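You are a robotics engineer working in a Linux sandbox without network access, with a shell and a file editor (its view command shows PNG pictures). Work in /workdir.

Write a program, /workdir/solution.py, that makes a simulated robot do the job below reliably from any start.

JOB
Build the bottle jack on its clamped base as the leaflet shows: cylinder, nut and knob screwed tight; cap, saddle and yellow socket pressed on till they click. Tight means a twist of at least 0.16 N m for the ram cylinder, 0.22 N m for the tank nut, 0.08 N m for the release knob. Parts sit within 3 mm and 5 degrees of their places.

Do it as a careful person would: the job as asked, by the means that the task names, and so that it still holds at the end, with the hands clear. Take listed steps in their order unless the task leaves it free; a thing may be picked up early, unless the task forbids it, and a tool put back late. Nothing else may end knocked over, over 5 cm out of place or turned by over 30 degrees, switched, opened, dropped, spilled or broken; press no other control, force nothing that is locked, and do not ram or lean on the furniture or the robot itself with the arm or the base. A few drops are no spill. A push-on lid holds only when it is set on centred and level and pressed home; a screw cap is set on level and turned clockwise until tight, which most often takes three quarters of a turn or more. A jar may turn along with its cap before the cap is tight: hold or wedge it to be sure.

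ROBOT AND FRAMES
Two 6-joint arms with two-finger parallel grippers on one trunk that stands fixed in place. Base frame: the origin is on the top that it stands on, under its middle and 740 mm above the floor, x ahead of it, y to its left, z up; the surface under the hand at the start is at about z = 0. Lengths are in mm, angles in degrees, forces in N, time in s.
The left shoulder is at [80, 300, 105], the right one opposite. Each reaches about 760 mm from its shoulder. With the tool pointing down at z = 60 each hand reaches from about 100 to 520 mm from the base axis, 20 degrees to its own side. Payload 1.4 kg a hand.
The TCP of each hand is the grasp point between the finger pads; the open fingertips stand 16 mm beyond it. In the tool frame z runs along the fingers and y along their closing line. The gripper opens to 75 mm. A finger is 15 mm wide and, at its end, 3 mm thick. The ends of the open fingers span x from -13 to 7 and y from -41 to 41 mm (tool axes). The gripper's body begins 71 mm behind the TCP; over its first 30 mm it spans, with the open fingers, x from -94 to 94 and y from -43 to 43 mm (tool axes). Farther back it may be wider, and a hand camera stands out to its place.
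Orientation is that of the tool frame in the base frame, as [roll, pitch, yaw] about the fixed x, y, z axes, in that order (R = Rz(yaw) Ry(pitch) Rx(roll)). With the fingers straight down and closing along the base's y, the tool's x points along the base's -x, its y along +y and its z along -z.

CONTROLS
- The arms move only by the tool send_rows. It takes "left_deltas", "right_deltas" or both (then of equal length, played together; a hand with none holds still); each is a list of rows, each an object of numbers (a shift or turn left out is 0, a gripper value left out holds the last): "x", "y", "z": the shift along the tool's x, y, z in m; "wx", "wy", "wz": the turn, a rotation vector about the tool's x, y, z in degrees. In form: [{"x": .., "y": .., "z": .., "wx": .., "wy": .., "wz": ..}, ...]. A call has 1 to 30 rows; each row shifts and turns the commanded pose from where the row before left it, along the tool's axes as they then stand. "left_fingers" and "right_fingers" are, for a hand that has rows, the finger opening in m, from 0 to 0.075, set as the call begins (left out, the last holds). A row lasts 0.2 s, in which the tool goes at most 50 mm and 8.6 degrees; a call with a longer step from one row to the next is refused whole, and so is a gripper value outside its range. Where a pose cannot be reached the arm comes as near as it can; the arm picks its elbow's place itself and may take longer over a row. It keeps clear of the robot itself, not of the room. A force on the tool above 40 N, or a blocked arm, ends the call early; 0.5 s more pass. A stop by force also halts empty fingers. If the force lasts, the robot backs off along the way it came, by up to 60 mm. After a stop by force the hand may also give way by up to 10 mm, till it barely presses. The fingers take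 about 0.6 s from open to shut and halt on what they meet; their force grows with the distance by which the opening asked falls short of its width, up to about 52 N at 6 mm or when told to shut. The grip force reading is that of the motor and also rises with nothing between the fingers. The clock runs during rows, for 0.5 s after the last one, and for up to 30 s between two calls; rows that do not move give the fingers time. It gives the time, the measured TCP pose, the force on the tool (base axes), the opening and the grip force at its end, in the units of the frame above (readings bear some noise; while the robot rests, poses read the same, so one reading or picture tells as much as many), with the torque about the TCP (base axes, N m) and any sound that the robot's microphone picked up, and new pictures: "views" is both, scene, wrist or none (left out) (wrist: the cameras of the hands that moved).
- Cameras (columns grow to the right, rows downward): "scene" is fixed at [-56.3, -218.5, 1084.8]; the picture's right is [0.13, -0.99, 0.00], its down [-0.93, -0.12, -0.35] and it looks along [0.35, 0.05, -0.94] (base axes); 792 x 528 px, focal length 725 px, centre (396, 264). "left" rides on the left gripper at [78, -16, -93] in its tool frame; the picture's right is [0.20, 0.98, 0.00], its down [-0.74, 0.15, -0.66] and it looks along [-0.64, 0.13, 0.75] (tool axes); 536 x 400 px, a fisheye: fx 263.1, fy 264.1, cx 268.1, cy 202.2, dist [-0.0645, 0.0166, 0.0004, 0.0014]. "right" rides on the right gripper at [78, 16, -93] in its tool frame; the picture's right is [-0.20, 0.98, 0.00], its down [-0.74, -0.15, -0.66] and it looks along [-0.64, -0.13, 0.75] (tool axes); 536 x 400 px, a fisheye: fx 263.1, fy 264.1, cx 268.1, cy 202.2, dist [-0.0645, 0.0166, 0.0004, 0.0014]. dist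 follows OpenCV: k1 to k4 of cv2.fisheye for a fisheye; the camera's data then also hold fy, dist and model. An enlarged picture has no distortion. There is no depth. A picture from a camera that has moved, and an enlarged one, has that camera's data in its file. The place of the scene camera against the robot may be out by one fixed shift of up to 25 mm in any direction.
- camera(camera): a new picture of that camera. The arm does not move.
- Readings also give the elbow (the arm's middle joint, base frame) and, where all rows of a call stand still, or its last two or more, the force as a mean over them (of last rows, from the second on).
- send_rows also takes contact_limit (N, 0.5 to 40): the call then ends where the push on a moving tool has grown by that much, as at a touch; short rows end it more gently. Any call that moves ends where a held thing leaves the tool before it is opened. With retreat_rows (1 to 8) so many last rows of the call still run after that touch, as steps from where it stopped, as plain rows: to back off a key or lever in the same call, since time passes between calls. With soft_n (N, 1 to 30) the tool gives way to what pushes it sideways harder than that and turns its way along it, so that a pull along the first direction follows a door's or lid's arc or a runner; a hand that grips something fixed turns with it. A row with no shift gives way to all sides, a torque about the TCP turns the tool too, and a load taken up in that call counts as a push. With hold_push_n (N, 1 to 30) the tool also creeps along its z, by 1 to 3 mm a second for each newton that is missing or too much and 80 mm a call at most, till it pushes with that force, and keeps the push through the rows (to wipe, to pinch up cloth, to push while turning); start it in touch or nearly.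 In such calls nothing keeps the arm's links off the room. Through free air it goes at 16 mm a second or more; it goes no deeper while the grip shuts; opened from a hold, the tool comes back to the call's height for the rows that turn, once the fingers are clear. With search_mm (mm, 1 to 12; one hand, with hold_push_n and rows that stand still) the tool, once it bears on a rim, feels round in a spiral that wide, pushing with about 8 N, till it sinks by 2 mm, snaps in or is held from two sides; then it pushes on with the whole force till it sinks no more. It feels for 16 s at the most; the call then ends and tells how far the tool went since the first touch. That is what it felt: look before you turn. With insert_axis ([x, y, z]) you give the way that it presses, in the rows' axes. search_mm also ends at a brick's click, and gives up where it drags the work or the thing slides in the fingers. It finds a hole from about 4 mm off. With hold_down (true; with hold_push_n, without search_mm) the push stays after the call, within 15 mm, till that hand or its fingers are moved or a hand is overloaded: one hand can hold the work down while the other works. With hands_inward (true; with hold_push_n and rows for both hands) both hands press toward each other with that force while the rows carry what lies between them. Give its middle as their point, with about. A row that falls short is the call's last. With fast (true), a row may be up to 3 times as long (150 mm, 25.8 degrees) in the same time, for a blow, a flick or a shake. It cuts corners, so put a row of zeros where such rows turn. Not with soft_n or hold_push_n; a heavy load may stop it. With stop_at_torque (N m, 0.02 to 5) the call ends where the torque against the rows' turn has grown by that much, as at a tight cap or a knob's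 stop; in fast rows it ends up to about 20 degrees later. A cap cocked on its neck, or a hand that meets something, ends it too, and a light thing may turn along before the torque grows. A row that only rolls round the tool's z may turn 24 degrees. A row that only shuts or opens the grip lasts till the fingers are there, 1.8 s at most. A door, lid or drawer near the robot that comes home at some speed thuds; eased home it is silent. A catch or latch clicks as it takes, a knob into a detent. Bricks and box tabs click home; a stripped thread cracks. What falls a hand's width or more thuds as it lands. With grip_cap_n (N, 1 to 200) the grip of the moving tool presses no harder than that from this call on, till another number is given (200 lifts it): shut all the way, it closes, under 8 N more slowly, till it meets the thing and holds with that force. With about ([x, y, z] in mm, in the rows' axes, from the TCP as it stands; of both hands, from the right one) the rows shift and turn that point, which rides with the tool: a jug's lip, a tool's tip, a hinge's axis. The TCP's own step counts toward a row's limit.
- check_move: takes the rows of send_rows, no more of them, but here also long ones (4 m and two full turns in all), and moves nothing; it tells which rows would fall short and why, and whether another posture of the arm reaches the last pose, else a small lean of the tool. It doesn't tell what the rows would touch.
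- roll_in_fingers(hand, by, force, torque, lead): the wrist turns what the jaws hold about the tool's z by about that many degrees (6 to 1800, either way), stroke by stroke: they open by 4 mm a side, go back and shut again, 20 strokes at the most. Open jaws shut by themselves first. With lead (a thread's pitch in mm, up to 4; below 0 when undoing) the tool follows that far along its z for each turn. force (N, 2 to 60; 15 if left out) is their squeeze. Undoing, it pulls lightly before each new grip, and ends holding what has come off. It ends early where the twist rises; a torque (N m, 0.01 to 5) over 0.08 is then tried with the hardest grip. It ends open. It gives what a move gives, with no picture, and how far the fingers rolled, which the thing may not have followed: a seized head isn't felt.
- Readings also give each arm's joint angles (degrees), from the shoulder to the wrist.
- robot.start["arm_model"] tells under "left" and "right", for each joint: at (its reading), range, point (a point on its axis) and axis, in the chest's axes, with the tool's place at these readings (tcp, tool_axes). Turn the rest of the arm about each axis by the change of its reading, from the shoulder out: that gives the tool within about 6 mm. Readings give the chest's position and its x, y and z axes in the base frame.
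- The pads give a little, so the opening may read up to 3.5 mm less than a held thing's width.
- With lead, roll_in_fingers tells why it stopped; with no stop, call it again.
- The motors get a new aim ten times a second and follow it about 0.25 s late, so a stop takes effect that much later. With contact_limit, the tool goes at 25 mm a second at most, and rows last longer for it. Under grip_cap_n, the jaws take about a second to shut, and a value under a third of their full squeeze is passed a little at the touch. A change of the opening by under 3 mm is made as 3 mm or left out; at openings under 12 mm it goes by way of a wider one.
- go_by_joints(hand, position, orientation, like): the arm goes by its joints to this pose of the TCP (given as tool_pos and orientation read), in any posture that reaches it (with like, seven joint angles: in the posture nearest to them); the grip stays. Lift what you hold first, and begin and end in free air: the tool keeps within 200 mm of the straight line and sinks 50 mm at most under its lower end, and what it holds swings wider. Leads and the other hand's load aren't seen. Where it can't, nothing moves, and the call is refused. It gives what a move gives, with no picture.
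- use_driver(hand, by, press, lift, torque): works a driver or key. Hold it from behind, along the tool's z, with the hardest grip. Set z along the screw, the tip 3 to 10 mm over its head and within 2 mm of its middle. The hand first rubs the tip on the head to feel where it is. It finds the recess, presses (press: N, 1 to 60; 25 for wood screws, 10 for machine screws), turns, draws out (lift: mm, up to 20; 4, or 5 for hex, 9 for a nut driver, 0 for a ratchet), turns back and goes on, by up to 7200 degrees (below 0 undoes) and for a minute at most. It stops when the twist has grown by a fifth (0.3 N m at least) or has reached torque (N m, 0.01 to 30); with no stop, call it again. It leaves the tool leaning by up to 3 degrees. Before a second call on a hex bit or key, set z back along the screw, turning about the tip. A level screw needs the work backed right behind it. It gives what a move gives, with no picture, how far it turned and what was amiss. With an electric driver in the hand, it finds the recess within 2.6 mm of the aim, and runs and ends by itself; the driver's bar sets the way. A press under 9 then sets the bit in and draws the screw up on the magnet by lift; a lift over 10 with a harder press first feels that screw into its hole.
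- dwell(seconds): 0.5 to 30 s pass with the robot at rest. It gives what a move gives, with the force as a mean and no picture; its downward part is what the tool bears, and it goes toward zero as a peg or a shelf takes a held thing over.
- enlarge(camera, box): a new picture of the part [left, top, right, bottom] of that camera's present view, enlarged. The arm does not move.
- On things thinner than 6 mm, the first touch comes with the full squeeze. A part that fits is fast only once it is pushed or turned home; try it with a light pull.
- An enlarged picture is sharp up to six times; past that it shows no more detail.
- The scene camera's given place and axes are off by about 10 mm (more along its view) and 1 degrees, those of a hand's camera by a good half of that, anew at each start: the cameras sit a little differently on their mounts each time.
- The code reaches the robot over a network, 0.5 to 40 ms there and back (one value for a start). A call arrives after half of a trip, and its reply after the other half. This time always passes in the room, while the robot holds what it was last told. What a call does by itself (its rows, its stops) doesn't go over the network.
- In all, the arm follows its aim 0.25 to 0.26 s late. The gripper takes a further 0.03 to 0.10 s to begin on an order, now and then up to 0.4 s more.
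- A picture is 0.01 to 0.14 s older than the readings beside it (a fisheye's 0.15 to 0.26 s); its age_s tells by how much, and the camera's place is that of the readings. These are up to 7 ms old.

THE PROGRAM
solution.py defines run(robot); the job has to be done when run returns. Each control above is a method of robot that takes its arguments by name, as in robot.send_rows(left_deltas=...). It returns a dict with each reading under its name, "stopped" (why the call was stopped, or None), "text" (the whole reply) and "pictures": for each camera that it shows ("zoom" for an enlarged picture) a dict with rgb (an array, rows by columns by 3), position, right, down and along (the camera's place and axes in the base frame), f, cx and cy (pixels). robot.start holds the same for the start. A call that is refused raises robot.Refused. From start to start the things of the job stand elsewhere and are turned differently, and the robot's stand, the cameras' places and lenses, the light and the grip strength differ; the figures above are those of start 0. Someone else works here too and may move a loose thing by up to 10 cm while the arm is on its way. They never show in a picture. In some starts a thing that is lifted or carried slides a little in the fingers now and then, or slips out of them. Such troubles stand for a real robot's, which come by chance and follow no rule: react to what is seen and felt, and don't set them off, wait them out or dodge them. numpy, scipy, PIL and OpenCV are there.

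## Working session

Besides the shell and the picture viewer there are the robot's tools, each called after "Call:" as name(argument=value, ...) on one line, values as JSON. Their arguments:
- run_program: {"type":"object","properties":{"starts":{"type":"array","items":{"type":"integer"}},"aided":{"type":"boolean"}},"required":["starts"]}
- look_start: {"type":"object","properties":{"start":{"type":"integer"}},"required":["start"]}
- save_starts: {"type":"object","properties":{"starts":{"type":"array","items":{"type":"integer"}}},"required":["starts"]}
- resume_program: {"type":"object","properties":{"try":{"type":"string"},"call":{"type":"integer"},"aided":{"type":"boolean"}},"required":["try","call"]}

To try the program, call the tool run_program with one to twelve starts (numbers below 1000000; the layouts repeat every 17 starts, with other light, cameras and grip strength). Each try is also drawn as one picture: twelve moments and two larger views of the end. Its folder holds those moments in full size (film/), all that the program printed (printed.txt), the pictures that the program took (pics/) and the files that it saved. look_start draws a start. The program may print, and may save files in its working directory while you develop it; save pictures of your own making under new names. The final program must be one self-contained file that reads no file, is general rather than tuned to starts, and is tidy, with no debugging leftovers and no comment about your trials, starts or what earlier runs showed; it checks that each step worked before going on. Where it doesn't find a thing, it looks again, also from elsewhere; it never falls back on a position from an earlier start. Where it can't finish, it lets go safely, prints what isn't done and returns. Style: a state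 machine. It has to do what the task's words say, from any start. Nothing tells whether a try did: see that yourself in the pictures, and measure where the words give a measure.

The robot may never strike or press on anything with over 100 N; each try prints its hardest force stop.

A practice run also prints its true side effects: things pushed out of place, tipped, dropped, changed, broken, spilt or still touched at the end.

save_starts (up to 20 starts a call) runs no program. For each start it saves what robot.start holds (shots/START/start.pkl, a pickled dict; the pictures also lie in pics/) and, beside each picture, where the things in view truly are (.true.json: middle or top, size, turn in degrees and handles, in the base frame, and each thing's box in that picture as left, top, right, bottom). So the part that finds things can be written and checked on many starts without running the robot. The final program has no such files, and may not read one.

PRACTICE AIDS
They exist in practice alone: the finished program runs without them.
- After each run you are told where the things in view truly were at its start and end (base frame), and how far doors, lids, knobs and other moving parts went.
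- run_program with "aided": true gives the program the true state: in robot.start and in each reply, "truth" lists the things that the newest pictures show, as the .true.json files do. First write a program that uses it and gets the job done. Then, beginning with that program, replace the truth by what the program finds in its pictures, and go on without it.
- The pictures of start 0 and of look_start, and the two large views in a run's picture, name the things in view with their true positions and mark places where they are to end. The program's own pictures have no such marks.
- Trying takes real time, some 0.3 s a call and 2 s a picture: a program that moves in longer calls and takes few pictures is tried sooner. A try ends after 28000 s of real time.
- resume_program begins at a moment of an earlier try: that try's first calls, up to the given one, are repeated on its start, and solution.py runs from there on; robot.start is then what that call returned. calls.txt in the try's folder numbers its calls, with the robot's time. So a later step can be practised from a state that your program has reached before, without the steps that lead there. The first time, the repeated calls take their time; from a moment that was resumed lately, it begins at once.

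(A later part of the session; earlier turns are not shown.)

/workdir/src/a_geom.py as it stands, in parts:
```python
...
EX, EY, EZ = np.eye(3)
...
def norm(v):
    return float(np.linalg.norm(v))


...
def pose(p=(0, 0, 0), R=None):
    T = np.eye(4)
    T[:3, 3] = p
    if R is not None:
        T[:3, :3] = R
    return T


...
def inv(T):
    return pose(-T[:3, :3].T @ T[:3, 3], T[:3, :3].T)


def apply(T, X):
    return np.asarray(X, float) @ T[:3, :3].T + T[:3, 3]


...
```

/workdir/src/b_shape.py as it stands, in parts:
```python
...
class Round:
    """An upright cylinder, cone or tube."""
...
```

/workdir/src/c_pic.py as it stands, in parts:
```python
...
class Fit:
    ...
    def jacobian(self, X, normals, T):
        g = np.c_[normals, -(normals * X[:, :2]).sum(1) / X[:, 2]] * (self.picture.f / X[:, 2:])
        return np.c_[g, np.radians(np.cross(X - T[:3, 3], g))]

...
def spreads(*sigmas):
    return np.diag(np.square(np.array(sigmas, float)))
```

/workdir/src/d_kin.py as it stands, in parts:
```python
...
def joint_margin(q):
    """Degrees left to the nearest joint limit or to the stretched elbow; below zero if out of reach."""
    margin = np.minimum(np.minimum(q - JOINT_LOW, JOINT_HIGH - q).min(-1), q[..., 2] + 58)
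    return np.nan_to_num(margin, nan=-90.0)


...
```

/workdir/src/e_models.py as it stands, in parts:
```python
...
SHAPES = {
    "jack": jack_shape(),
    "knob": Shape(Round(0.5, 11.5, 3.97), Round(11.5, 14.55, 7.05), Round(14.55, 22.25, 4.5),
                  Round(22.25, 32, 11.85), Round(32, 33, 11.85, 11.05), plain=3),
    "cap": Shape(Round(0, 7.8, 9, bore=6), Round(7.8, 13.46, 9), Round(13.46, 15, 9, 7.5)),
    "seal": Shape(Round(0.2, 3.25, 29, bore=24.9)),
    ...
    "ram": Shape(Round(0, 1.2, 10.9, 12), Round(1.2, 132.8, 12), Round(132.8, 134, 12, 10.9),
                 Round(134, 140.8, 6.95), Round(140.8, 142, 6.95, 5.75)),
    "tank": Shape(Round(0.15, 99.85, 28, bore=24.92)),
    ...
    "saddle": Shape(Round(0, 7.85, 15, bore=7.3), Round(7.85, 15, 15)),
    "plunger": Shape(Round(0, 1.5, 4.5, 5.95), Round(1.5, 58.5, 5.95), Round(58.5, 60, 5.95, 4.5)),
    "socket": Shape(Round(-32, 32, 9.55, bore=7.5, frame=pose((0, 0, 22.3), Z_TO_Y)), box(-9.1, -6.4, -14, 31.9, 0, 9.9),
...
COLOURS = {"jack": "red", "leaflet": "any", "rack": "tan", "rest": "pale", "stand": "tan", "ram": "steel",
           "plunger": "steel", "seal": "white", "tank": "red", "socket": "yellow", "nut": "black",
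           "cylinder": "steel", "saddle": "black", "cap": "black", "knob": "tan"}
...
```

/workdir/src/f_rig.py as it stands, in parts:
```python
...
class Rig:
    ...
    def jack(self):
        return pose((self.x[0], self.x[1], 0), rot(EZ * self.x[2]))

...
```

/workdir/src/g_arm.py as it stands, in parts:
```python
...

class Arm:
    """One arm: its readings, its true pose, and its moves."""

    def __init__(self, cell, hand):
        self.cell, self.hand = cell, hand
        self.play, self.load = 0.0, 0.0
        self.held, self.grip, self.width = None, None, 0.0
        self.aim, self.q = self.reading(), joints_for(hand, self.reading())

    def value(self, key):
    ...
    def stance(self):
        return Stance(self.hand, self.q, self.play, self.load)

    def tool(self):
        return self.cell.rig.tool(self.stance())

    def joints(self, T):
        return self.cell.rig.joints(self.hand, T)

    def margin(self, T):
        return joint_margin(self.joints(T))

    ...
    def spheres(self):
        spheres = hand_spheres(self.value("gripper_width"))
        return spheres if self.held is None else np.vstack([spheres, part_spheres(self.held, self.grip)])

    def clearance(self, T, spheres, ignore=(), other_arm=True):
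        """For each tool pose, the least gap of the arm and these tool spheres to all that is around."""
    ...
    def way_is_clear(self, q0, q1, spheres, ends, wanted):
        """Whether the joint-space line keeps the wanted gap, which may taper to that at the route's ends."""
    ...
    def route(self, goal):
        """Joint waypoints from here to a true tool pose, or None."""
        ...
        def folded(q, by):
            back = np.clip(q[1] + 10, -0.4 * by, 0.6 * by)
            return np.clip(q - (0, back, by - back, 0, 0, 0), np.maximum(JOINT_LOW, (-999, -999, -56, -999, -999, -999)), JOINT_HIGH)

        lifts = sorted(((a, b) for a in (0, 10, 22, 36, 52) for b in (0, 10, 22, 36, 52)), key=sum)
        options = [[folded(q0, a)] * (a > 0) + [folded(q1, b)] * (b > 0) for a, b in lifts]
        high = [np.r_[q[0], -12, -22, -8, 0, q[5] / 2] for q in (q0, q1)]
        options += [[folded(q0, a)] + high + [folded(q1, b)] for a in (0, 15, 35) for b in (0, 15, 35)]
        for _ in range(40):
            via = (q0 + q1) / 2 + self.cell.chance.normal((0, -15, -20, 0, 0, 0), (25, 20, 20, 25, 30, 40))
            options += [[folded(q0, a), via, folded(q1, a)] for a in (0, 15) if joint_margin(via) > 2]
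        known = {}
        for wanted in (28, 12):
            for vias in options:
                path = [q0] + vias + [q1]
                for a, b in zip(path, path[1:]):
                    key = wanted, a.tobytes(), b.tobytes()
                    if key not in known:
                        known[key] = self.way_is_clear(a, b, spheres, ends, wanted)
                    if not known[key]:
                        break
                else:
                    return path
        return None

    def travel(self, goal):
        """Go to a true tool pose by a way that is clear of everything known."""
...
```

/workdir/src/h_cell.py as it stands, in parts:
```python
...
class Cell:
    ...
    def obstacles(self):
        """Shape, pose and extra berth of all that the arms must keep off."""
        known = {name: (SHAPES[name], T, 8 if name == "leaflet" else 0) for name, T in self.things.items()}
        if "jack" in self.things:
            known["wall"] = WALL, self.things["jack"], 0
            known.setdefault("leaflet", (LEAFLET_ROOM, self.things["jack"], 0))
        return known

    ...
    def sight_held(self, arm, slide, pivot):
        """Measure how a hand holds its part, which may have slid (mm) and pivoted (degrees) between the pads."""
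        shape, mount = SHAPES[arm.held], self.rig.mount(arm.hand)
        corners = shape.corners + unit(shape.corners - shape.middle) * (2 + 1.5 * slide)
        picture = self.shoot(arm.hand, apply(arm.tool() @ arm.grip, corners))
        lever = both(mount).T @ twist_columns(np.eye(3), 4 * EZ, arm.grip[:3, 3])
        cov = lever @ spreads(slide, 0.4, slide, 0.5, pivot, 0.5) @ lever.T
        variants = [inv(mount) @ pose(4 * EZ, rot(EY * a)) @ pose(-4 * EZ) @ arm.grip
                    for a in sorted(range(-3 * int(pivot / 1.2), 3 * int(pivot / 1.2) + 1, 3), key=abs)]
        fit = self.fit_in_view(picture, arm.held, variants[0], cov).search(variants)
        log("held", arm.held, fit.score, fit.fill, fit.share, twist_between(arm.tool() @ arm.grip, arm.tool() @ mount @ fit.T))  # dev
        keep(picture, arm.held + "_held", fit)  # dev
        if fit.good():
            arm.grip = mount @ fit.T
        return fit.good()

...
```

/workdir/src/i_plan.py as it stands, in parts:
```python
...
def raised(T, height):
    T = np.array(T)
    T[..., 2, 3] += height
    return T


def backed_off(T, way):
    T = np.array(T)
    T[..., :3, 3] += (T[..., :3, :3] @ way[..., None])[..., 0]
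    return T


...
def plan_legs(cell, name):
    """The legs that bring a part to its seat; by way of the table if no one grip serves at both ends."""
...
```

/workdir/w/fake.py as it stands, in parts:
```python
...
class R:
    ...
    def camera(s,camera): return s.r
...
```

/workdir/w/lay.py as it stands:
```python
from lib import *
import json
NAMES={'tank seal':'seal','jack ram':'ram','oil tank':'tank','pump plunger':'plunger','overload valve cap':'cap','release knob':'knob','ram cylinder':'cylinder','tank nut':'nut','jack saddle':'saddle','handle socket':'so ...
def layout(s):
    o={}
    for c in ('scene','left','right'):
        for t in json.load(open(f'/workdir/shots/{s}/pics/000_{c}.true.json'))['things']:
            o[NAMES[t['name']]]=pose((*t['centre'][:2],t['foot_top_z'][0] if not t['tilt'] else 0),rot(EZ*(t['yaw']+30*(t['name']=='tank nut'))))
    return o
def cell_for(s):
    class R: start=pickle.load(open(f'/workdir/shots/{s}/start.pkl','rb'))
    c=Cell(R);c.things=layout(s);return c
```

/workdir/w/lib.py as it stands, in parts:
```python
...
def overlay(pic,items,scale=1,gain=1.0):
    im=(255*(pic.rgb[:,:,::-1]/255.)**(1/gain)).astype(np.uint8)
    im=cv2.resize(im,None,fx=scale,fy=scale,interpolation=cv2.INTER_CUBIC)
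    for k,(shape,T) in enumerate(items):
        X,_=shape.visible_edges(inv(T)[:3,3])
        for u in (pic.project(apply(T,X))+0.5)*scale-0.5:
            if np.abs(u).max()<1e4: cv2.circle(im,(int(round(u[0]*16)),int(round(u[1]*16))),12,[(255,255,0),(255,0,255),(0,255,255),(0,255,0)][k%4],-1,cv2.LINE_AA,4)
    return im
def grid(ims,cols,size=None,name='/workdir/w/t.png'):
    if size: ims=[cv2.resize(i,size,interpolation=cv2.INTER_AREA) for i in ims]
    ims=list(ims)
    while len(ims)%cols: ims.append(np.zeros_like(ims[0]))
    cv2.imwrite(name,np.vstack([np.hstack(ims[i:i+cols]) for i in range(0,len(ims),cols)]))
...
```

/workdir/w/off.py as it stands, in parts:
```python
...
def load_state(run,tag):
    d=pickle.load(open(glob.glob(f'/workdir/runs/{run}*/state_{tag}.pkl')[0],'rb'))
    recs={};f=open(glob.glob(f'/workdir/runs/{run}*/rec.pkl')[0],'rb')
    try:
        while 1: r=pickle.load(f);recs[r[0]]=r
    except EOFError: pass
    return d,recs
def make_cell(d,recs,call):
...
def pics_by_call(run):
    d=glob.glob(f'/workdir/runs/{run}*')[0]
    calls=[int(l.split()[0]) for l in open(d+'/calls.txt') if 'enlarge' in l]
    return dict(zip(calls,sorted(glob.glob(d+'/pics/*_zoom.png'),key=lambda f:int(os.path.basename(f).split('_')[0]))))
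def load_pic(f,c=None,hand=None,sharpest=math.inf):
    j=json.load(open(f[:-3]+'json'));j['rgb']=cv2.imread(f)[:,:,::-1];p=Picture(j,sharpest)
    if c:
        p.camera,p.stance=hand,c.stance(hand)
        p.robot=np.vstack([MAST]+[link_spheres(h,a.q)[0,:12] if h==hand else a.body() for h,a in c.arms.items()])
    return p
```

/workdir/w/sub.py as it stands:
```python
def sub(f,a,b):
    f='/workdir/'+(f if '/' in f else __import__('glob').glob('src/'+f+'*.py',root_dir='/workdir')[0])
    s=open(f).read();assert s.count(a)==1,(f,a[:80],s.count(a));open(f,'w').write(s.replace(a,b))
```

View /workdir/w/t.png

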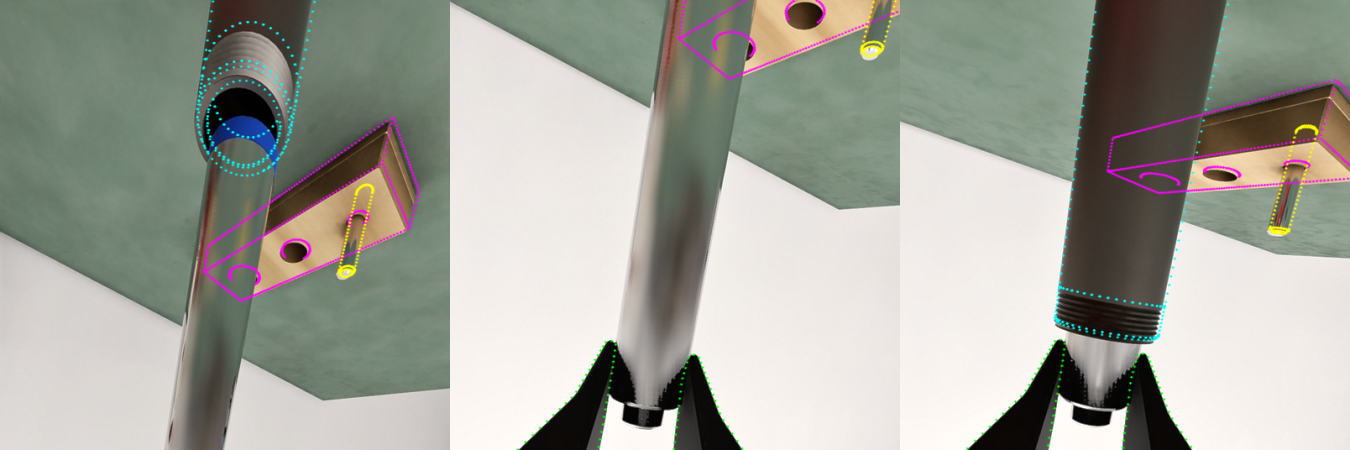

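```bash
cd /workdir; sed -n 60,275p src/c_pic.py
```

```text
    def edge_profiles(self, uv, normals, reach):
        """How clearly an edge runs across each normal, from -reach to reach pixels (0 to 1), and its slope."""
        steps = np.arange(-reach - 1, reach + 2)
        along = np.c_[normals[:, 1], -normals[:, 0]]
        lines = []
        for side in (-2.0, 0.0, 2.0):
            at = (uv[:, None] + steps[:, None] * normals[:, None] + side * along[:, None]).astype(np.float32)
            lines.append(cv2.remap(self.tone, at, None, cv2.INTER_LINEAR, borderMode=cv2.BORDER_REPLICATE))
        mean = sum(lines) / 3
        across = np.linalg.norm(mean[:, 2:] - mean[:, :-2], axis=2) / 2
        lengthwise = np.linalg.norm(lines[2] - lines[0], axis=2)[:, 1:-1] / 4
        return across ** 2 / (across ** 2 + 6 * lengthwise ** 2 + (1.6 * self.grain) ** 2), across

    def nearest_edges(self, uv, normals, spread):
        """Offset along each normal to the likeliest edge, and how clear that edge is."""
        reach = int(2.5 * spread + 2)
        clear, slope = self.edge_profiles(uv, normals, reach)
        steps = np.arange(-reach + 1, reach)
        before, here, after = slope[:, :-2], slope[:, 1:-1], slope[:, 2:]
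        worth = clear[:, 1:-1] * here ** 0.5 * np.exp(-0.5 * (steps / (spread + 0.7)) ** 2)
        worth *= (here >= before) & (here > after)
        i, k = np.arange(len(uv)), worth.argmax(1)
        bend = np.minimum(before[i, k] - 2 * here[i, k] + after[i, k], -1e-6)
        offset = steps[k] + np.clip(0.5 * (before[i, k] - after[i, k]) / bend, -0.5, 0.5)
        return offset, np.where(worth[i, k] > 0, clear[i, k + 1], 0.0)

    def direction_maps(self, shrink):
        """For each of twelve directions, a small map of how clearly an edge faces that way."""
        if shrink not in self.maps:
            w, h = self.size // shrink
            small = cv2.resize(self.tone[:h * shrink, :w * shrink], (w, h), interpolation=cv2.INTER_AREA)
            gx, gy = (cv2.Sobel(small, -1, *d, scale=0.125) for d in ((1, 0), (0, 1)))
            xx, xy, yy = (gx * gx).sum(2), (gx * gy).sum(2), (gy * gy).sum(2)
            energy = xx + yy + 2.5 ** 2 + self.grain ** 2
            maps = []
            for a in np.arange(12) * math.pi / 6:
                facing = np.maximum((xx - yy) * math.cos(a) + 2 * xy * math.sin(a), 0) / energy
                m = (facing * facing / np.maximum((xx + yy) / energy, 1e-3)).astype(np.float32)
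                maps.append(cv2.GaussianBlur(m, (0, 0), 0.7))
            busy = cv2.GaussianBlur(sum(maps) / 12, (0, 0), 2.5)
            self.maps[shrink] = np.array(maps) - 0.7 * busy
        return self.maps[shrink]

    @staticmethod
    def map_cells(uv, normals, shrink):
        """Direction, row and column of these samples in the direction maps."""
        cells = np.round((uv + 0.5) / shrink - 0.5).astype(int)
        facing = np.round(np.arctan2(normals[..., 1], normals[..., 0]) * 12 / math.pi).astype(int) % 12
        return facing, cells[..., 1], cells[..., 0]

    def shift_scores(self, uv, normals, shrink, reach):
        """Mean edge support of these samples for every shift within reach (in shrunk pixels)."""
        n = 2 * reach + 1
        maps, total = np.pad(self.direction_maps(shrink), ((0, 0), (n, n), (n, n))), np.zeros((n, n), np.float32)
        for k, v, u in zip(*self.map_cells(uv + shrink * (reach + 1), normals, shrink)):
            if 0 <= u <= maps.shape[2] - n and 0 <= v <= maps.shape[1] - n:
                total += maps[k, v:v + n, u:u + n]
        return total / max(len(uv), 1)


def camera_pose(data):
    U, _, V = np.linalg.svd(np.column_stack([data["right"], data["down"], data["along"]]))
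    return pose(data["position"], U @ V)


class Fit:
    """A shape's pose in a picture's camera frame, refined on the picture's edges.

    `guess` and `cov` are the prior. `hidden(X)` tells which points other things cover, and
    `alike(X)` which of them things of the same colour cover. `score` tells how well the edges
    agree, `fill` how well the colour fills the outline, and `share` how much is in view.
    """

    def __init__(self, picture, shape, guess, cov, hidden=None, colour=None, alike=None):
        self.picture, self.shape, self.guess = picture, shape, guess
        self.hidden, self.colour, self.alike = hidden, colour, alike
        self.prior = np.linalg.inv(cov)
        self.T, self.info, self.pull = guess, np.zeros((6, 6)), np.zeros(6)
        self.score, self.fill, self.share = 0.0, 0.0, 0.0
        self.middle = apply(guess, shape.middle)
        self.extent = picture.f * shape.radius / max(self.middle[2], 30)
        self.shrink = int(np.clip(self.extent / 35, 1, 5))
        J = self.jacobian(np.array([self.middle] * 2), np.eye(2), guess)
        self.scatter = J @ cov @ J.T + 0.01 * np.eye(2)
        self.gain = cov @ J.T @ np.linalg.inv(self.scatter)

    def samples(self, T, covered=True):
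        X, tangents = self.shape.visible_edges(inv(T)[:3, 3])
        X, tangents = apply(T, X), tangents @ T[:3, :3].T
        keep = (X[:, 2] > 15) & (np.abs((unit(X) * tangents).sum(1)) < 0.985)
        if covered:
            keep &= self.picture.contains(self.picture.project(X))
            if self.hidden and keep.any():
                keep[keep] = ~self.hidden(X[keep])
            self.share = float(keep.mean()) if len(keep) else 0.0
        return X[keep], self.picture.edge_normals(X[keep], tangents[keep])

    def jacobian(self, X, normals, T):
        g = np.c_[normals, -(normals * X[:, :2]).sum(1) / X[:, 2]] * (self.picture.f / X[:, 2:])
        return np.c_[g, np.radians(np.cross(X - T[:3, 3], g))]

    def solve(self, J, offsets, weights, T):
        info = (J.T * weights) @ J
        pull = (J.T * weights) @ offsets
        return np.linalg.solve(info + self.prior, pull - self.prior @ twist_between(self.guess, T)), info, pull

    def refine(self, spreads=(4, 2.5, 1.5, 1, 0.8)):
        for spread in spreads:
            X, normals = self.samples(self.T)
            if len(X) < 12:
                self.score = 0.0
                return self
            offsets, clear = self.picture.nearest_edges(self.picture.project(X), normals, spread)
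            J, left = self.jacobian(X, normals, self.T), offsets
            trust = 1 / (0.6 ** 2 + 0.07 ** 2 * len(X))
            for width in (1.5, 0.9, 0.6, 0.45):
                agree = clear / (1 + (left / (width * spread + 0.5)) ** 2) ** 2
                step, self.info, pull = self.solve(J, offsets, agree * trust, self.T)
                left = offsets - J @ step
            self.T, self.pull = twisted(self.T, step), pull - self.info @ step
            self.score = float(np.mean(clear * np.exp(-0.5 * (left / 1.3) ** 2)))
        return self

    def shifts(self, step, limit):
        """The grid of pixel shifts that the prior allows, and how unlikely each is."""
        cov = self.scatter + step ** 2 * np.eye(2)
        reach = int(min(3.2 * math.sqrt(cov.diagonal().max()) / step, limit))
        shifts = step * np.stack(np.meshgrid(*[np.arange(-reach, reach + 1)] * 2), -1)
        return shifts, 0.008 * ((shifts @ np.linalg.inv(cov)) * shifts).sum(-1)

    def edge_starts(self, variants, count):
        """The likeliest poses, found by sliding the edges of each variant over the picture."""
        (shifts, unlikely), found = self.shifts(self.shrink, 260 / self.shrink), []
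        for T in variants:
            X, normals = self.samples(T, covered=len(shifts) < 30)
            if len(X) < 12:
                continue
            X, normals = X[::len(X) // 250 + 1], normals[::len(X) // 250 + 1]
            scores = self.picture.shift_scores(self.picture.project(X), normals, self.shrink, len(shifts) // 2) - unlikely
            peaks = np.argwhere(scores >= cv2.dilate(scores, np.ones((5, 5))))
            for v, u in peaks[np.argsort(-scores[tuple(peaks.T)])[:count]]:
                found.append((scores[v, u], twisted(T, self.gain @ shifts[v, u])))
        found.sort(key=lambda f: -f[0])
        return [T for score, T in found[:count] if score > 0.75 * found[0][0]]

    def window(self):
        """A coarse grid of sight lines around the guess, and how far each shows the thing's colour."""
        picture, step = self.picture, self.extent / CELLS
        half = len(self.shifts(step, 3 * CELLS)[0]) // 2 + 18
        uv = picture.project(self.middle) + step * np.stack(np.meshgrid(*[np.arange(-half, half + 1)] * 2), -1)
        colour = cv2.blur(picture.colours[self.colour], (int(step / 2) | 1,) * 2)
        colour, rays = cv2.remap(colour, uv.astype(np.float32), None, cv2.INTER_LINEAR), picture.ray(uv)
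        flat = rays.reshape(-1, 3)
        unseen = (self.hidden(flat * norm(self.middle)) | self.alike(flat * FAR)).reshape(colour.shape)
        return rays, np.where(unseen | ~picture.contains(uv, 0), UNSEEN, colour)

    def in_sight(self):
        """The share of the silhouette and its fringe whose colour can be judged."""
        return float((np.abs(self.stencil(self.T, self.window[0])) * (self.window[1] != UNSEEN)).sum() / 2)

    def stencil(self, T, rays):
        """Weights that average over the shape's silhouette, less the average over its fringe."""
        X, eye = apply(inv(T), FAR * rays.reshape(-1, 3)), inv(T)[:3, 3]
        inside = self.shape.hides(X, eye, 0, self.shape.plain).reshape(rays.shape[:2]).astype(np.float32)
        whole = self.shape.hides(X, eye, 0).reshape(inside.shape) if self.shape.plain else inside > 0
        fringe = cv2.dilate(inside, cv2.getStructuringElement(cv2.MORPH_ELLIPSE, (5, 5))) * ~whole
        return inside / max(inside.sum(), 1) - fringe / max(fringe.sum(), 1)

    def table_within(self):
        """The share of the whole silhouette in which the bare table shows."""
        rays = self.window[0].reshape(-1, 3)
        uv = self.picture.project(rays[self.shape.hides(apply(inv(self.T), FAR * rays), inv(self.T)[:3, 3], 0)])
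        u, v = np.round(uv[self.picture.contains(uv)]).astype(int).T
        return float(self.picture.colours["green"][v, u].sum() / max(len(uv), 1))

    def colour_starts(self, variants):
        """For each variant, how well and where its silhouette fits the colour best; the best first."""
        (rays, colour), found = self.window, []
        shifts, unlikely = self.shifts(self.extent / CELLS, 3 * CELLS)
        reach = len(shifts) // 2
        for T in variants:
            scores = cv2.matchTemplate(colour, self.stencil(T, rays[reach:-reach, reach:-reach]), cv2.TM_CCORR) - unlikely
            found.append((float(scores.max()), twisted(T, self.gain @ shifts.reshape(-1, 2)[scores.argmax()])))
        return sorted(found, key=lambda f: -f[0])

    def merit(self):
        if self.colour:
            self.fill = float((self.stencil(self.T, self.window[0]) * self.window[1]).sum())
        if self.shape.plain:
            self.fill -= 2 * max(self.table_within() - 0.08, 0)
        off = twist_between(self.guess, self.T)
        return self.score * min(1.0, 0.6 + self.share) + 0.6 * self.fill - 0.003 * off @ self.prior @ off

    def search(self, variants=None, count=3):
        """The best of the fits from several starts."""
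        variants, shrink, fits = variants or [self.guess], self.shrink, []
        starts = self.edge_starts(variants, count)
        if self.colour:
            starts += [T for score, T in self.colour_starts(variants)[:1] if score > 0.4]
        for self.T in starts:
            self.refine([2.0 * shrink, 1.3 * shrink, 0.8 * shrink + 0.5, 0.4 * shrink + 0.6])
            fits.append((self.merit(), self.T))
        if fits:
            self.T = max(fits, key=lambda fit: fit[0])[1]
            self.refine((1.5, 1, 0.8)).merit()
        return self

    def good(self):
        return self.share > 0.15 and self.score > (0.3 if self.fill > 0.7 else 0.42)


def spreads(*sigmas):
    return np.diag(np.square(np.array(sigmas, float)))
```

```bash
cd /workdir; for r in 024_start100 024_start101 025_start102 025_start103 025_start104 025_start105 025_start106 025_start107; do w/lg $r | grep ' held ' | grep -v stopped | tr -d '[]' | awk -v r=${r#*start} '{m=sqrt($7^2+$8^2+$9^2); a=sqrt($10^2+$11^2+$12^2); if(m>1.5||a>2.5||$4<0.55) print r,$0}'; done | cut -c1-90 | paste - -
```

```text
100 90 held knob 0.53 0.53 0.78 0.02 1.18 0.84 0.63 -0. -0.	101 117 held knob 0.56 0.36 0.84 0.08 -0.69 -2.22 -0.92 2.05 -0.36
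101 512 held ram 0.63 0.08 0.93 3.65 0.48 -0.02 0.07 -1.15 -0.01	101 514 held ram 0.64 0.03 0.94 -3.6 0.73 0.3 0.25 0.93 0.02
101 546 held ram 0.5 0.18 0.54 0.72 -0.11 -0.26 -0.03 -0.01 -0.	101 828 held plunger 0.31 0.02 0.36 1.2 0.72 0.69 0.28 1.21 0.1
102 240 held cap 0.67 0.66 0.65 -0.91 0.37 -1.19 0.26 0.4 -0.	102 294 held seal 0.8 0.2 0.84 -0.09 -0.07 -5.44 -0.05 -0.06 0.
102 348 held cylinder 0.65 0.44 0.9 -1.54 0.13 -0.27 0.11 1.25 0.01	102 439 held ram 0.64 0.13 0.92 3.45 -0.6 -0.17 -0.28 -0.99 0.01
102 441 held ram 0.63 0.07 0.94 -3.5 2.14 0.38 0.54 0.93 -0.04	102 469 held ram 0.5 0.15 0.55 0.28 -0.11 -0.09 0.06 -0.01 0.
102 550 held nut 0.72 0.79 0.92 0.61 0.25 -3.55 0.55 -1.89 -0.28	103 512 held ram 0.69 0.06 0.72 0.86 -0.06 1.31 0.32 2.07 0.16
103 528 held ram 0.71 0.0 0.71 -3.15 0.38 0.05 0.18 1.44 -0.01	104 361 held cylinder 0.68 0.45 0.74 -1.81 -1.13 -0.06 -0.46 0.77 -0.02
104 556 held nut 0.59 0.8 0.93 0.07 0.28 -3.27 -0.91 0.3 0.47	105 346 held cylinder 0.62 0.42 0.91 -0.89 -1.96 0.01 -1.29 0.52 -0.01
105 470 held ram 0.49 0.16 0.46 -2.26 -1.3 -0.22 -0.63 1.18 -0.02	105 535 held tank 0.85 0.14 0.74 -1.39 1.44 -0.04 1.07 1.04 -0.01
105 764 held saddle 0.74 0.57 0.68 0.66 1.2 -1.28 0.87 -0.3 -0.01	105 847 held plunger 0.29 0.07 0.59 -7.21 -3.43 2.28 -3.95 5.59 0.31
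106 376 held cylinder 0.69 0.46 0.75 -1.7 -0.7 -0.14 -0.52 1.35 0.02	106 496 held ram 0.51 0.15 0.52 1.03 -0.29 0.15 -0.01 -0.54 -0.01
106 549 held tank 0.81 0.34 0.83 -1.45 -2.56 0.09 -1.71 0.93 0.01	107 475 held ram 0.44 0.13 0.5 0.64 -0.38 -0.11 -0.07 -0.1 0.01
```

```bash
cd /workdir/w; python3 - <<'E'
from off import *
d,recs=load_state('025_start103','ram');P=pics_by_call('025_start103');ims=[]
print(d['things']['ram'][:3,3],apply(d['things']['rack'],(0,-7,6)))
for call in (497,503,545):
    c=make_cell(d,recs,call);a=c.arms['left'];p=load_pic(P[call])
    V=inv(c.rig.camera(a.stance()))
    T=c.things['rack']@pose((0,-7,6)) if call<510 else c.rig.jack()@pose((0,0,18))
    im=overlay(p,[(SHAPES['ram'],V@T),(SHAPES['rack'],V@c.things['rack'])],2)
    ims.append(im if call<510 else im[670:,320:720])
grid(ims,3,(480,480))
E
```

```text
[704.76 235.14   6.  ] [704.84 235.12   6.  ]
```

View /workdir/w/t.png

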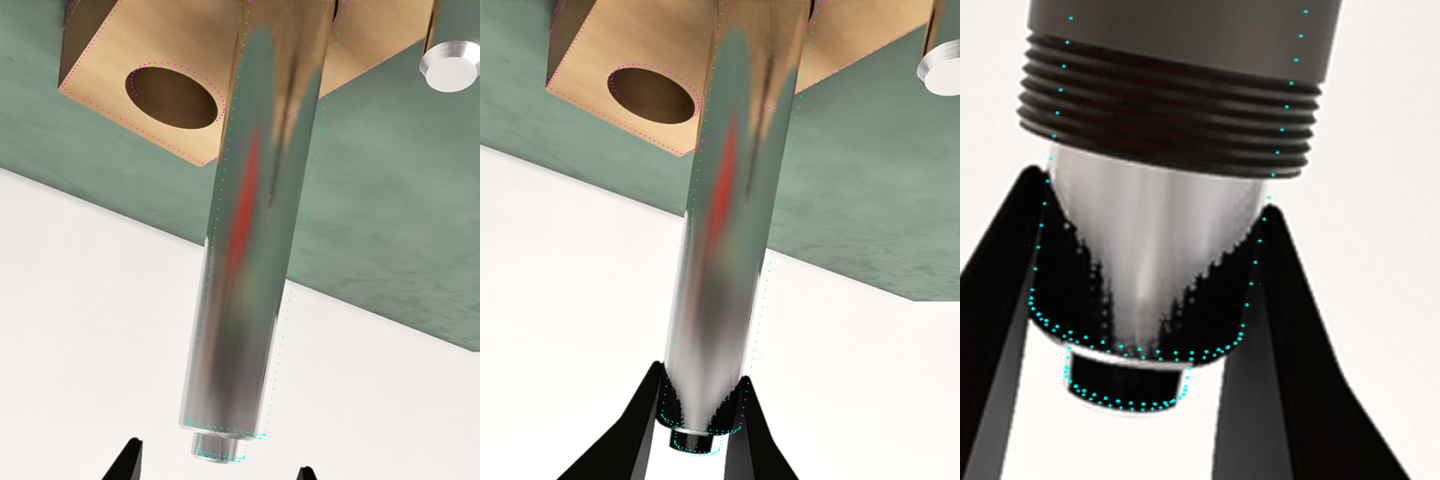

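```bash
cd /workdir; grep -n "class Shape" -A22 src/b_shape.py; w/lg 025_start105 476 512 | cut -c1-150 | grep -v -E 'examine|locate '; w/lg 024_start101 836 845 | cut -c1-150| grep -v -E 'examine|locate '; cat w/a4.py
```

```text
124:class Shape:
125-    """A rigid thing made of solids, of which the first `plain` do not have the thing's colour."""
126-
127-    def __init__(self, *solids, plain=0):
128-        self.solids = [(s, None if s.frame is None else inv(s.frame)) for s in solids]
129-        self.plain, self.last_view = plain, None
130-        rows = []
131-        for solid in solids:
132-            e = solid.edges()
133-            if solid.frame is not None:
134-                e[:, :3], e[:, 3:6] = apply(solid.frame, e[:, :3]), e[:, 3:6] @ solid.frame[:3, :3].T
135-            rows.append(e)
136-        self.rows, coloured = np.vstack(rows), np.vstack(rows[plain:])[:, :3]
137-        self.heart = (coloured.min(0) + coloured.max(0)) / 2
138-        reach = np.abs(self.rows[:, 6:]) * np.sqrt(np.maximum(1 - self.rows[:, 3:6] ** 2, 0))
139-        points = np.vstack([self.rows[:, :3] - reach, self.rows[:, :3] + reach]
140-                           + [s.corners for s in solids if isinstance(s, Hull) and s.frame is None])
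141-        self.low, self.high = points.min(0), points.max(0)
142-        self.middle, self.radius = (self.low + self.high) / 2, norm(self.high - self.low) / 2
143-        self.corners = np.array([[(self.low, self.high)[k >> i & 1][i] for i in range(3)] for k in range(8)])
144-
145-    def distance(self, X, within=1.0):
146-        """Signed distance of points in the shape's frame; exact up to `within`."""
476 sight right ram 0.5 0.13 0.6 [-0.19 0.07 0.54 0.14 -0.12 0.01]
476 CHECK ram [-0.19 0.07 0.54 0.14 -0.12 0.01]
476 STATE next_part ram
476 SNAPSHOT tank 476
478 > r 10 837.0 [-31.4 -94.7 177.4] tilt [-15.1 7.] F [1.3 1.2 1.1] L [-1.4 -0.7 -3.5] Tz -0.03 w 33.6 0.2
480 > r 18 842.0 [413.5 -205.2 333.] tilt [32.4 24.2] F [0.1 -0.2 -0.6] L [0.4 0.5 0.8] Tz -0.02 w 33.6 0.2
481 > l 19 846.3 [-156.4 -51.4 132.7] tilt [42.8 -12.1] F [-0.2 0.4 0.9] L [-0.3 0.2 -0.5] Tz 0.0 w 74.8 0.1
482 STATE plan tank
482 PLAN tank -1.08 [('left', 40, np.float64(80.0), [376.0, -54.0, 22.0], 0)]
482 STATE take tank
483 > l 3 cap=200 fingers=0.072 849.5 [-156.4 -51.9 132.4] tilt [42.8 -12.3] F [-1.3 0.2 -0.] L [0.3 0.2 0.] Tz 0.01 w 71.9 0.1
484 > l 22 854.4 [-92.9 -102. 130.6] tilt [27. 25.] F [0.4 -0.4 0.5] L [-0.7 2.6 -0.8] Tz -0.02 w 71.9 0.0
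485 sight left tank 0.83 0.56 1.0 [2.63 -0.12 0.61 0.06 -0.03 -0.02]
486 > l 7 856.6 [-77.1 -87.8 102.3] tilt [26.9 24.9] F [-1. 0. 0.6] L [2.6 0.8 -0.6] Tz 0.02 w 71.9 0.1
487 sight left tank 0.81 0.51 1.0 [-0.71 -0.7 0.25 0.09 0.3 0.]
488 > l 6 858.5 [-66.5 -74.3 81.2] tilt [26.7 24.7] F [-1.3 1.3 -0.2] L [2.8 -1.2 1.] Tz 0.02 w 71.9 0.1
489 > l 3 859.6 [-63.5 -71.7 80.7] tilt [26.7 24.8] F [-2.5 2.3 -1.] L [2.7 -0.9 1.1] Tz 0.04 w 71.9 0.1
490 > l 3 cap=35 fingers=0.0 861.4 [-62.4 -71.1 81.6] tilt [26.8 24.8] F [-1. 0.8 0.4] L [2.2 0.3 0.2] Tz 0.05 w 55.4 31.9
491 sight left tank 0.76 0.49 0.9 [-0.78 0.62 0.68 0.64 1.41 0.04]
492 > l 5 863.1 [-65.2 -72.9 1.7] tilt [0.9 1.7] F [-0.8 0.7 -3.4] L [5.7 -8.1 12.7] Tz -0.04 w 55.4 31.8
493 > l 6 864.9 [-69.6 -76. 13.9] tilt [2.2 2.5] F [0.2 -0.2 -5.2] L [7.5 -10.4 21.9] Tz -0.01 w 55.4 31.4
494 held tank 0.86 0.48 0.88 [0.1 -0.83 -0.45 -0.75 -1.16 0.12]
494 STATE carry tank
494 SETBACK carry no clear way for the arm
494 STATE recover tank
495 > r 0 seconds=1 866.9 [413.5 -205.3 333.4] tilt [32.5 24.2] F [-0.1 -0.4 -0.2] L [0.2 0.2 0.2] Tz -0.01 w 33.6 0.0
496 > l 4 868.3 [-72. -78.2 9.9] tilt [2. 1.9] F [0.3 -0.4 -3.5] L [7.3 -9.4 16.3] Tz -0.02 w 55.4 31.4
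496 STATE carry tank
496 SETBACK carry no clear way for the arm
496 STATE recover tank
497 > r 0 seconds=1 870.0 [413.4 -205.2 333.5] tilt [32.4 24.3] F [-0. -0.4 -0.4] L [0.2 0.1 0.2] Tz -0.04 w 33.6 0.1
498 > l 3 871.2 [-74.3 -80.5 8.3] tilt [2.5 2.4] F [0.2 -0. -2.6] L [6.9 -9. 13.8] Tz -0.01 w 55.4 31.3
498 STATE put_aside tank
498 SETBACK put_aside no clear way for the arm
498 STATE recover tank
499 > r 0 seconds=1 872.9 [413.4 -205.2 333.5] tilt [32.4 24.3] F [-0. 0.1 -0.4] L [0.2 0.1 0.2] Tz -0.03 w 33.6 0.1
500 > l 3 874.0 [-77.2 -82.2 5.1] tilt [3. 2.8] F [-0.6 -0.8 -3.1] L [6.7 -9.3 15.1] Tz 0.04 w 55.4 31.8
500 STATE carry tank
501 > l 29 880.7 [-4.7 -3.6 169.9] tilt [0.8 0.7] F [-2.4 3.1 -6.3] L [4.7 -5.6 19.7] Tz -0.01 w 55.4 31.5
502 held tank 0.88 0.43 0.88 [0.01 -0.07 -0.02 0.03 0.01 0.01]
503 jack left 0.83 0.36 [0.57 0.24 -0.26 0.05 0.09 -0.07]
504 > l 3 882.2 [-0.1 0.5 166.2] tilt [0.3 0.2] F [-0.3 0. -4.5] L [3.8 -4.3 21.6] Tz 0.02 w 55.4 30.9
505 > l 6 883.9 [-0.4 0.8 144.4] tilt [0.6 0.4] F [3.6 -5.1 0.5] L [3.9 -4.1 23.7] Tz -0.02 w 55.4 30.8
506 > l 6 885.7 [-1.5 0.2 123.3] tilt [0.6 0.5] F [4.2 -5.5 0.] L [4.4 -5.4 25.1] Tz 0.03 w 55.4 31.4
507 > l 6 887.4 [-1.4 0.7 104.] tilt [0.1 0.] F [2. -2.4 -2.3] L [5.3 -6.1 24.9] Tz 0.02 w 55.4 31.4
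508 > l 6 889.2 [-0.4 0.9 85.7] tilt [0.1 -0.1] F [2.2 -2.4 -2.] L [5.1 -6.7 23.2] Tz -0.03 w 55.4 31.5
509 > l 6 890.9 [-1.3 -0.4 63.8] tilt [0.1 0.] F [1.8 -1.8 -2.8] L [5.9 -7.9 25.1] Tz -0.01 w 55.4 31.2
510 > l 6 892.7 [-0.4 0.3 46.4] tilt [-0.1 -0.2] F [1.4 -1.5 -2.6] L [6.4 -8.7 22.6] Tz -0.02 w 55.4 30.9
511 > l 5 894.2 [0.3 0.7 34.6] tilt [-0.3 -0.4] F [0.3 -0.1 -2.3] L [6.5 -8.7 19.6] Tz 0.01 w 55.4 30.8
512 held tank 0.8 0.16 0.79 [-0.01 0.05 0.04 -0.01 -0.09 0.]
837 > r 26 1444.8 [-25.2 148.7 99.9] tilt [28.5 17.1] F [-1.7 -0.4 0.2] L [-0. -0.8 -0.8] Tz 0.0 w 21.8 0.0
838 STATE plan socket
838 PLAN socket -1000.0 []
838 PLAN socket -7.47 [('right', 30, np.float64(26.0), [140.0, -40.0, 0.0], 0), ('right', 0, np.float64(22.0), [358.0, -364.0, 74.0], 0)]
838 STATE take socket
839 > r 3 cap=200 fingers=0.035 1450.3 [-25.4 148.7 97.3] tilt [28.5 16.8] F [-1.1 -0.2 -0.4] L [-0. -0.8 2.1] Tz 0.0 w 34.9 0.1
839 SETBACK take no clear way for the arm
839 STATE recover socket
840 > r 0 seconds=1 1453.2 [-25.4 148.7 97.3] tilt [28.5 16.8] F [0.5 0.2 0.4] L [-0. -0.8 2.1] Tz 0.02 w 34.9 0.0
842 > r 3 1454.6 [-24.7 148.6 97.6] tilt [28.6 16.6] F [-1.2 -0.2 -1.2] L [0.2 -1.4 2.9] Tz 0.01 w 34.9 0.1
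844 > r 26 1461.9 [29.7 155.2 121.2] tilt [2.7 17.] F [0.4 0. 0.8] L [-0.4 -1. -2.6] Tz 0.02 w 34.9 0.1
845 STATE plan socket
845 PLAN socket -1000.0 []
845 PLAN socket -7.28 [('right', 10, np.float64(26.0), [220.0, -40.0, 0.0], 0), ('right', 10, np.float64(22.0), [358.0, -364.0, 74.0], 0)]
845 STATE take socket
from lay import *
for s in map(int,sys.argv[1:]):
    c=cell_for(s);c.absent=set(COLOURS)
    if 'stand' not in c.things: print(s,'no stand');continue
    J=c.things['jack']=c.things['stand']@pose((-236,-56,0));c.rig.x[:3]=J[0,3],J[1,3],heading(J[:3,0])
    for n,p in PARTS.items():
        if n in c.things:
            t=time.time();plan_legs(c,n);print('   ',s,round(time.time()-t,1))
        c.things[n]=J@pose(p.seat)
```

```bash
cd /workdir/w; python3 - <<'E'
from sub import sub
sub('b_s','''    """A rigid thing made of solids, of which the first `plain` do not have the thing's colour."""

    def __init__(self, *solids, plain=0):''','''    """A rigid thing made of solids, of which the first `plain` do not have the thing's colour.

    A `glossy` one mirrors what is behind it along its rim, so its width in a picture tells nothing.
    """

    def __init__(self, *solids, plain=0, glossy=False):''')
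sub('b_s','self.plain, self.last_view = plain, None','self.plain, self.glossy, self.last_view = plain, glossy, None')
sub('c_p','''    def jacobian(self, X, normals, T):
''','''    def jacobian(self, X, normals, T):
        if self.shape.glossy:
            X = apply(T, apply(inv(T), X) * EZ)
''')
sub('e_m','Round(140.8, 142, 6.95, 5.75)),','Round(140.8, 142, 6.95, 5.75), glossy=True),')
sub('e_m','Round(58.5, 60, 5.95, 4.5)),','Round(58.5, 60, 5.95, 4.5), glossy=True),')
sub('h_c','''        cov = lever @ spreads(slide, 0.4, slide, 0.5, pivot, 0.5) @ lever.T
''','''        creep, down = 0.1 + slide * (0.1 if shape.glossy else 0.5), np.r_[arm.tool()[2, :3] * (1, 0, 1), 0, 0, 0]
        cov = lever @ (spreads(creep, 0.4, creep, 0.5, pivot, 0.5) + slide ** 2 * np.outer(down, down)) @ lever.T
''')
sub('g_a','''        for _ in range(40):
            via = (q0 + q1) / 2 + self.cell.chance.normal((0, -15, -20, 0, 0, 0), (25, 20, 20, 25, 30, 40))
            options += [[folded(q0, a), via, folded(q1, a)] for a in (0, 15) if joint_margin(via) > 2]
''','')
sub('g_a','''                else:
                    return path
        return None
''','''                else:
                    return path
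        return explore(q0, q1, lambda a, b: self.way_is_clear(a, b, spheres, ends, 12), self.cell.chance)
''')
sub('g_a','''class Arm:
''','''def explore(q0, q1, is_clear, chance):
    """Grow random paths from both ends till two of them can be joined; None if they never can."""
    trees = [[q0]], [[q1]]
    for k in range(500):
        near, far = trees[k % 2], trees[1 - k % 2]
        path = min((near[i] for i in chance.integers(len(near), size=2)), key=len)
        via = path[-1] + chance.normal((0, -0.4, -0.5, 0, 0, 0), (1, 0.8, 0.8, 1, 1.2, 1.6)) * 30 ** chance.uniform(0.2, 1)
        if joint_margin(via) > 2 and is_clear(path[-1], via):
            near.append(path + [via])
            for other in (far[-1], min(far, key=lambda other: norm(other[-1] - via))):
                if is_clear(via, other[-1]):
                    return (near[-1] + other[::-1])[::-1 if k % 2 else 1]
    return None


class Arm:
''')
E
python3 - <<'E'
from off import *
for run,name,call in (('025_start105','tank',494),('024_start101','socket',839)):
    d,recs=load_state(run,name);c=make_cell(d,recs,call);c.absent=set(COLOURS)
    held={h:a.held for h,a in c.arms.items()}
    for a in c.arms.values(): a.held=None
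    legs=plan_legs(c,name);h=legs[0][0];a=h.arm;c.reply[a.hand+'_gripper_width']=h.width+(0 if name=='tank' else 16)
    if name=='tank': a.held,a.grip=name,inv(h.grasp);del c.things[name];goal=raised(legs[0][1].tool(),legs[0][1].lift)
    else: goal=backed_off(h.tool(),h.way)
    print(a.q,a.joints(goal),a.clearance(np.array([a.tool(),goal]),a.spheres()))
    for k in range(4):
        t=time.time();p=a.route(goal);print(None if p is None else len(p),round(time.time()-t,1))
    if p: print(np.array(p).round())
E
```

```text
PLAN tank -1.08 [('left', 40, np.float64(80.0), [376.0, -54.0, 22.0], 0)]
[-52.8   -0.3   26.78 -67.27   3.41   7.64] [-50.35  26.6  -43.13 -25.37   3.14   6.96] [-5.42  8.11]
None 5.0
None 5.0
None 5.2
None 5.0
PLAN socket -1000.0 []
PLAN socket -8.11 [('right', 30, np.float64(26.0), [220.0, -40.0, 0.0], 0), ('right', 0, np.float64(30.0), [358.0, -364.0, 74.0], 0)]
[ 14.58  35.24 -24.42 -25.73 -32.04 -63.79] [  6.24  28.95  -5.18 -49.4  -18.5  -44.56] [38.74 12.87]
2 0.0
2 0.0
2 0.0
2 0.0
[[ 15.  35. -24. -26. -32. -64.]
 [  6.  29.  -6. -50. -19. -45.]]
```

```bash
cd /workdir/w; python3 - <<'E'
from off import *
run,name,call='025_start105','tank',494
d,recs=load_state(run,name);c=make_cell(d,recs,call);c.absent=set(COLOURS)
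for a in c.arms.values(): a.held=None
legs=plan_legs(c,name);h=legs[0][0];a=h.arm;c.reply[a.hand+'_gripper_width']=h.width
a.held,a.grip=name,inv(h.grasp);del c.things[name];goal=raised(legs[0][1].tool(),legs[0][1].lift)
names=list(c.obstacles());T=np.array([h.tool(),raised(h.tool(),15),a.tool(),raised(a.tool(),10),raised(a.tool(),30),raised(a.tool(),60),raised(a.tool(),120),goal,raised(goal,10),raised(goal,20)])
print(a.margin(T))
for n in [None]+names:
    g=a.clearance(T,a.spheres(),[m for m in names if m!=n])
    if n is None or (g<g0-.01).any(): print(n,g)
    if n is None: g0=g
print(inv(c.things['jack'])@h.part)
E
```

```text
PLAN tank -1.08 [('left', 40, np.float64(80.0), [376.0, -54.0, 22.0], 0)]
[53.04 55.7  57.96 59.83 58.03 51.2  37.43 14.87  8.4  -0.39]
None [ -6.89   8.11   7.04  17.04  37.04  67.04 127.04 159.92 150.5  138.4 ]
jack [ -6.89  -4.87  -5.42  -5.19   6.64  33.96  43.34  84.42  94.42 104.42]
leaflet [ -6.89   8.11   7.04  17.04  37.04  67.04 127.04 103.88 103.88 103.88]
rack [ -6.89   8.11   7.04  17.04  18.74  41.04 101.04 142.11 150.5  138.4 ]
stand [ -6.89   8.11   7.04  17.04  37.04  67.04 127.04 155.33 150.5  138.4 ]
plunger [ -6.89   8.11   7.04  17.04  37.04  44.85  61.04 110.39 112.11 122.11]
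saddle [ -6.89   8.11   7.04  17.04  37.04  67.04 127.04 153.11 150.5  138.4 ]
knob [ -6.89   8.11   7.04  17.04  37.04  67.04  72.04 113.11 123.11 133.11]
cap [ -6.89   8.11   7.04  17.04  37.04  67.04  88.04 129.11 139.11 138.4 ]
seal [ -6.89   8.11   7.04  17.04  31.44  45.79 105.79 146.86 150.5  138.4 ]
cylinder [-6.89  8.11  7.04 17.04 35.97 40.35 36.89 38.11 48.11 58.11]
ram [-6.89  8.11  7.04 17.04 37.04 39.97 44.35  8.11 18.11 28.11]
[[  0.03  -1.    -0.   -65.4 ]
 [  1.     0.03   0.   -74.13]
 [ -0.    -0.     1.     0.  ]
 [  0.     0.     0.     1.  ]]
```

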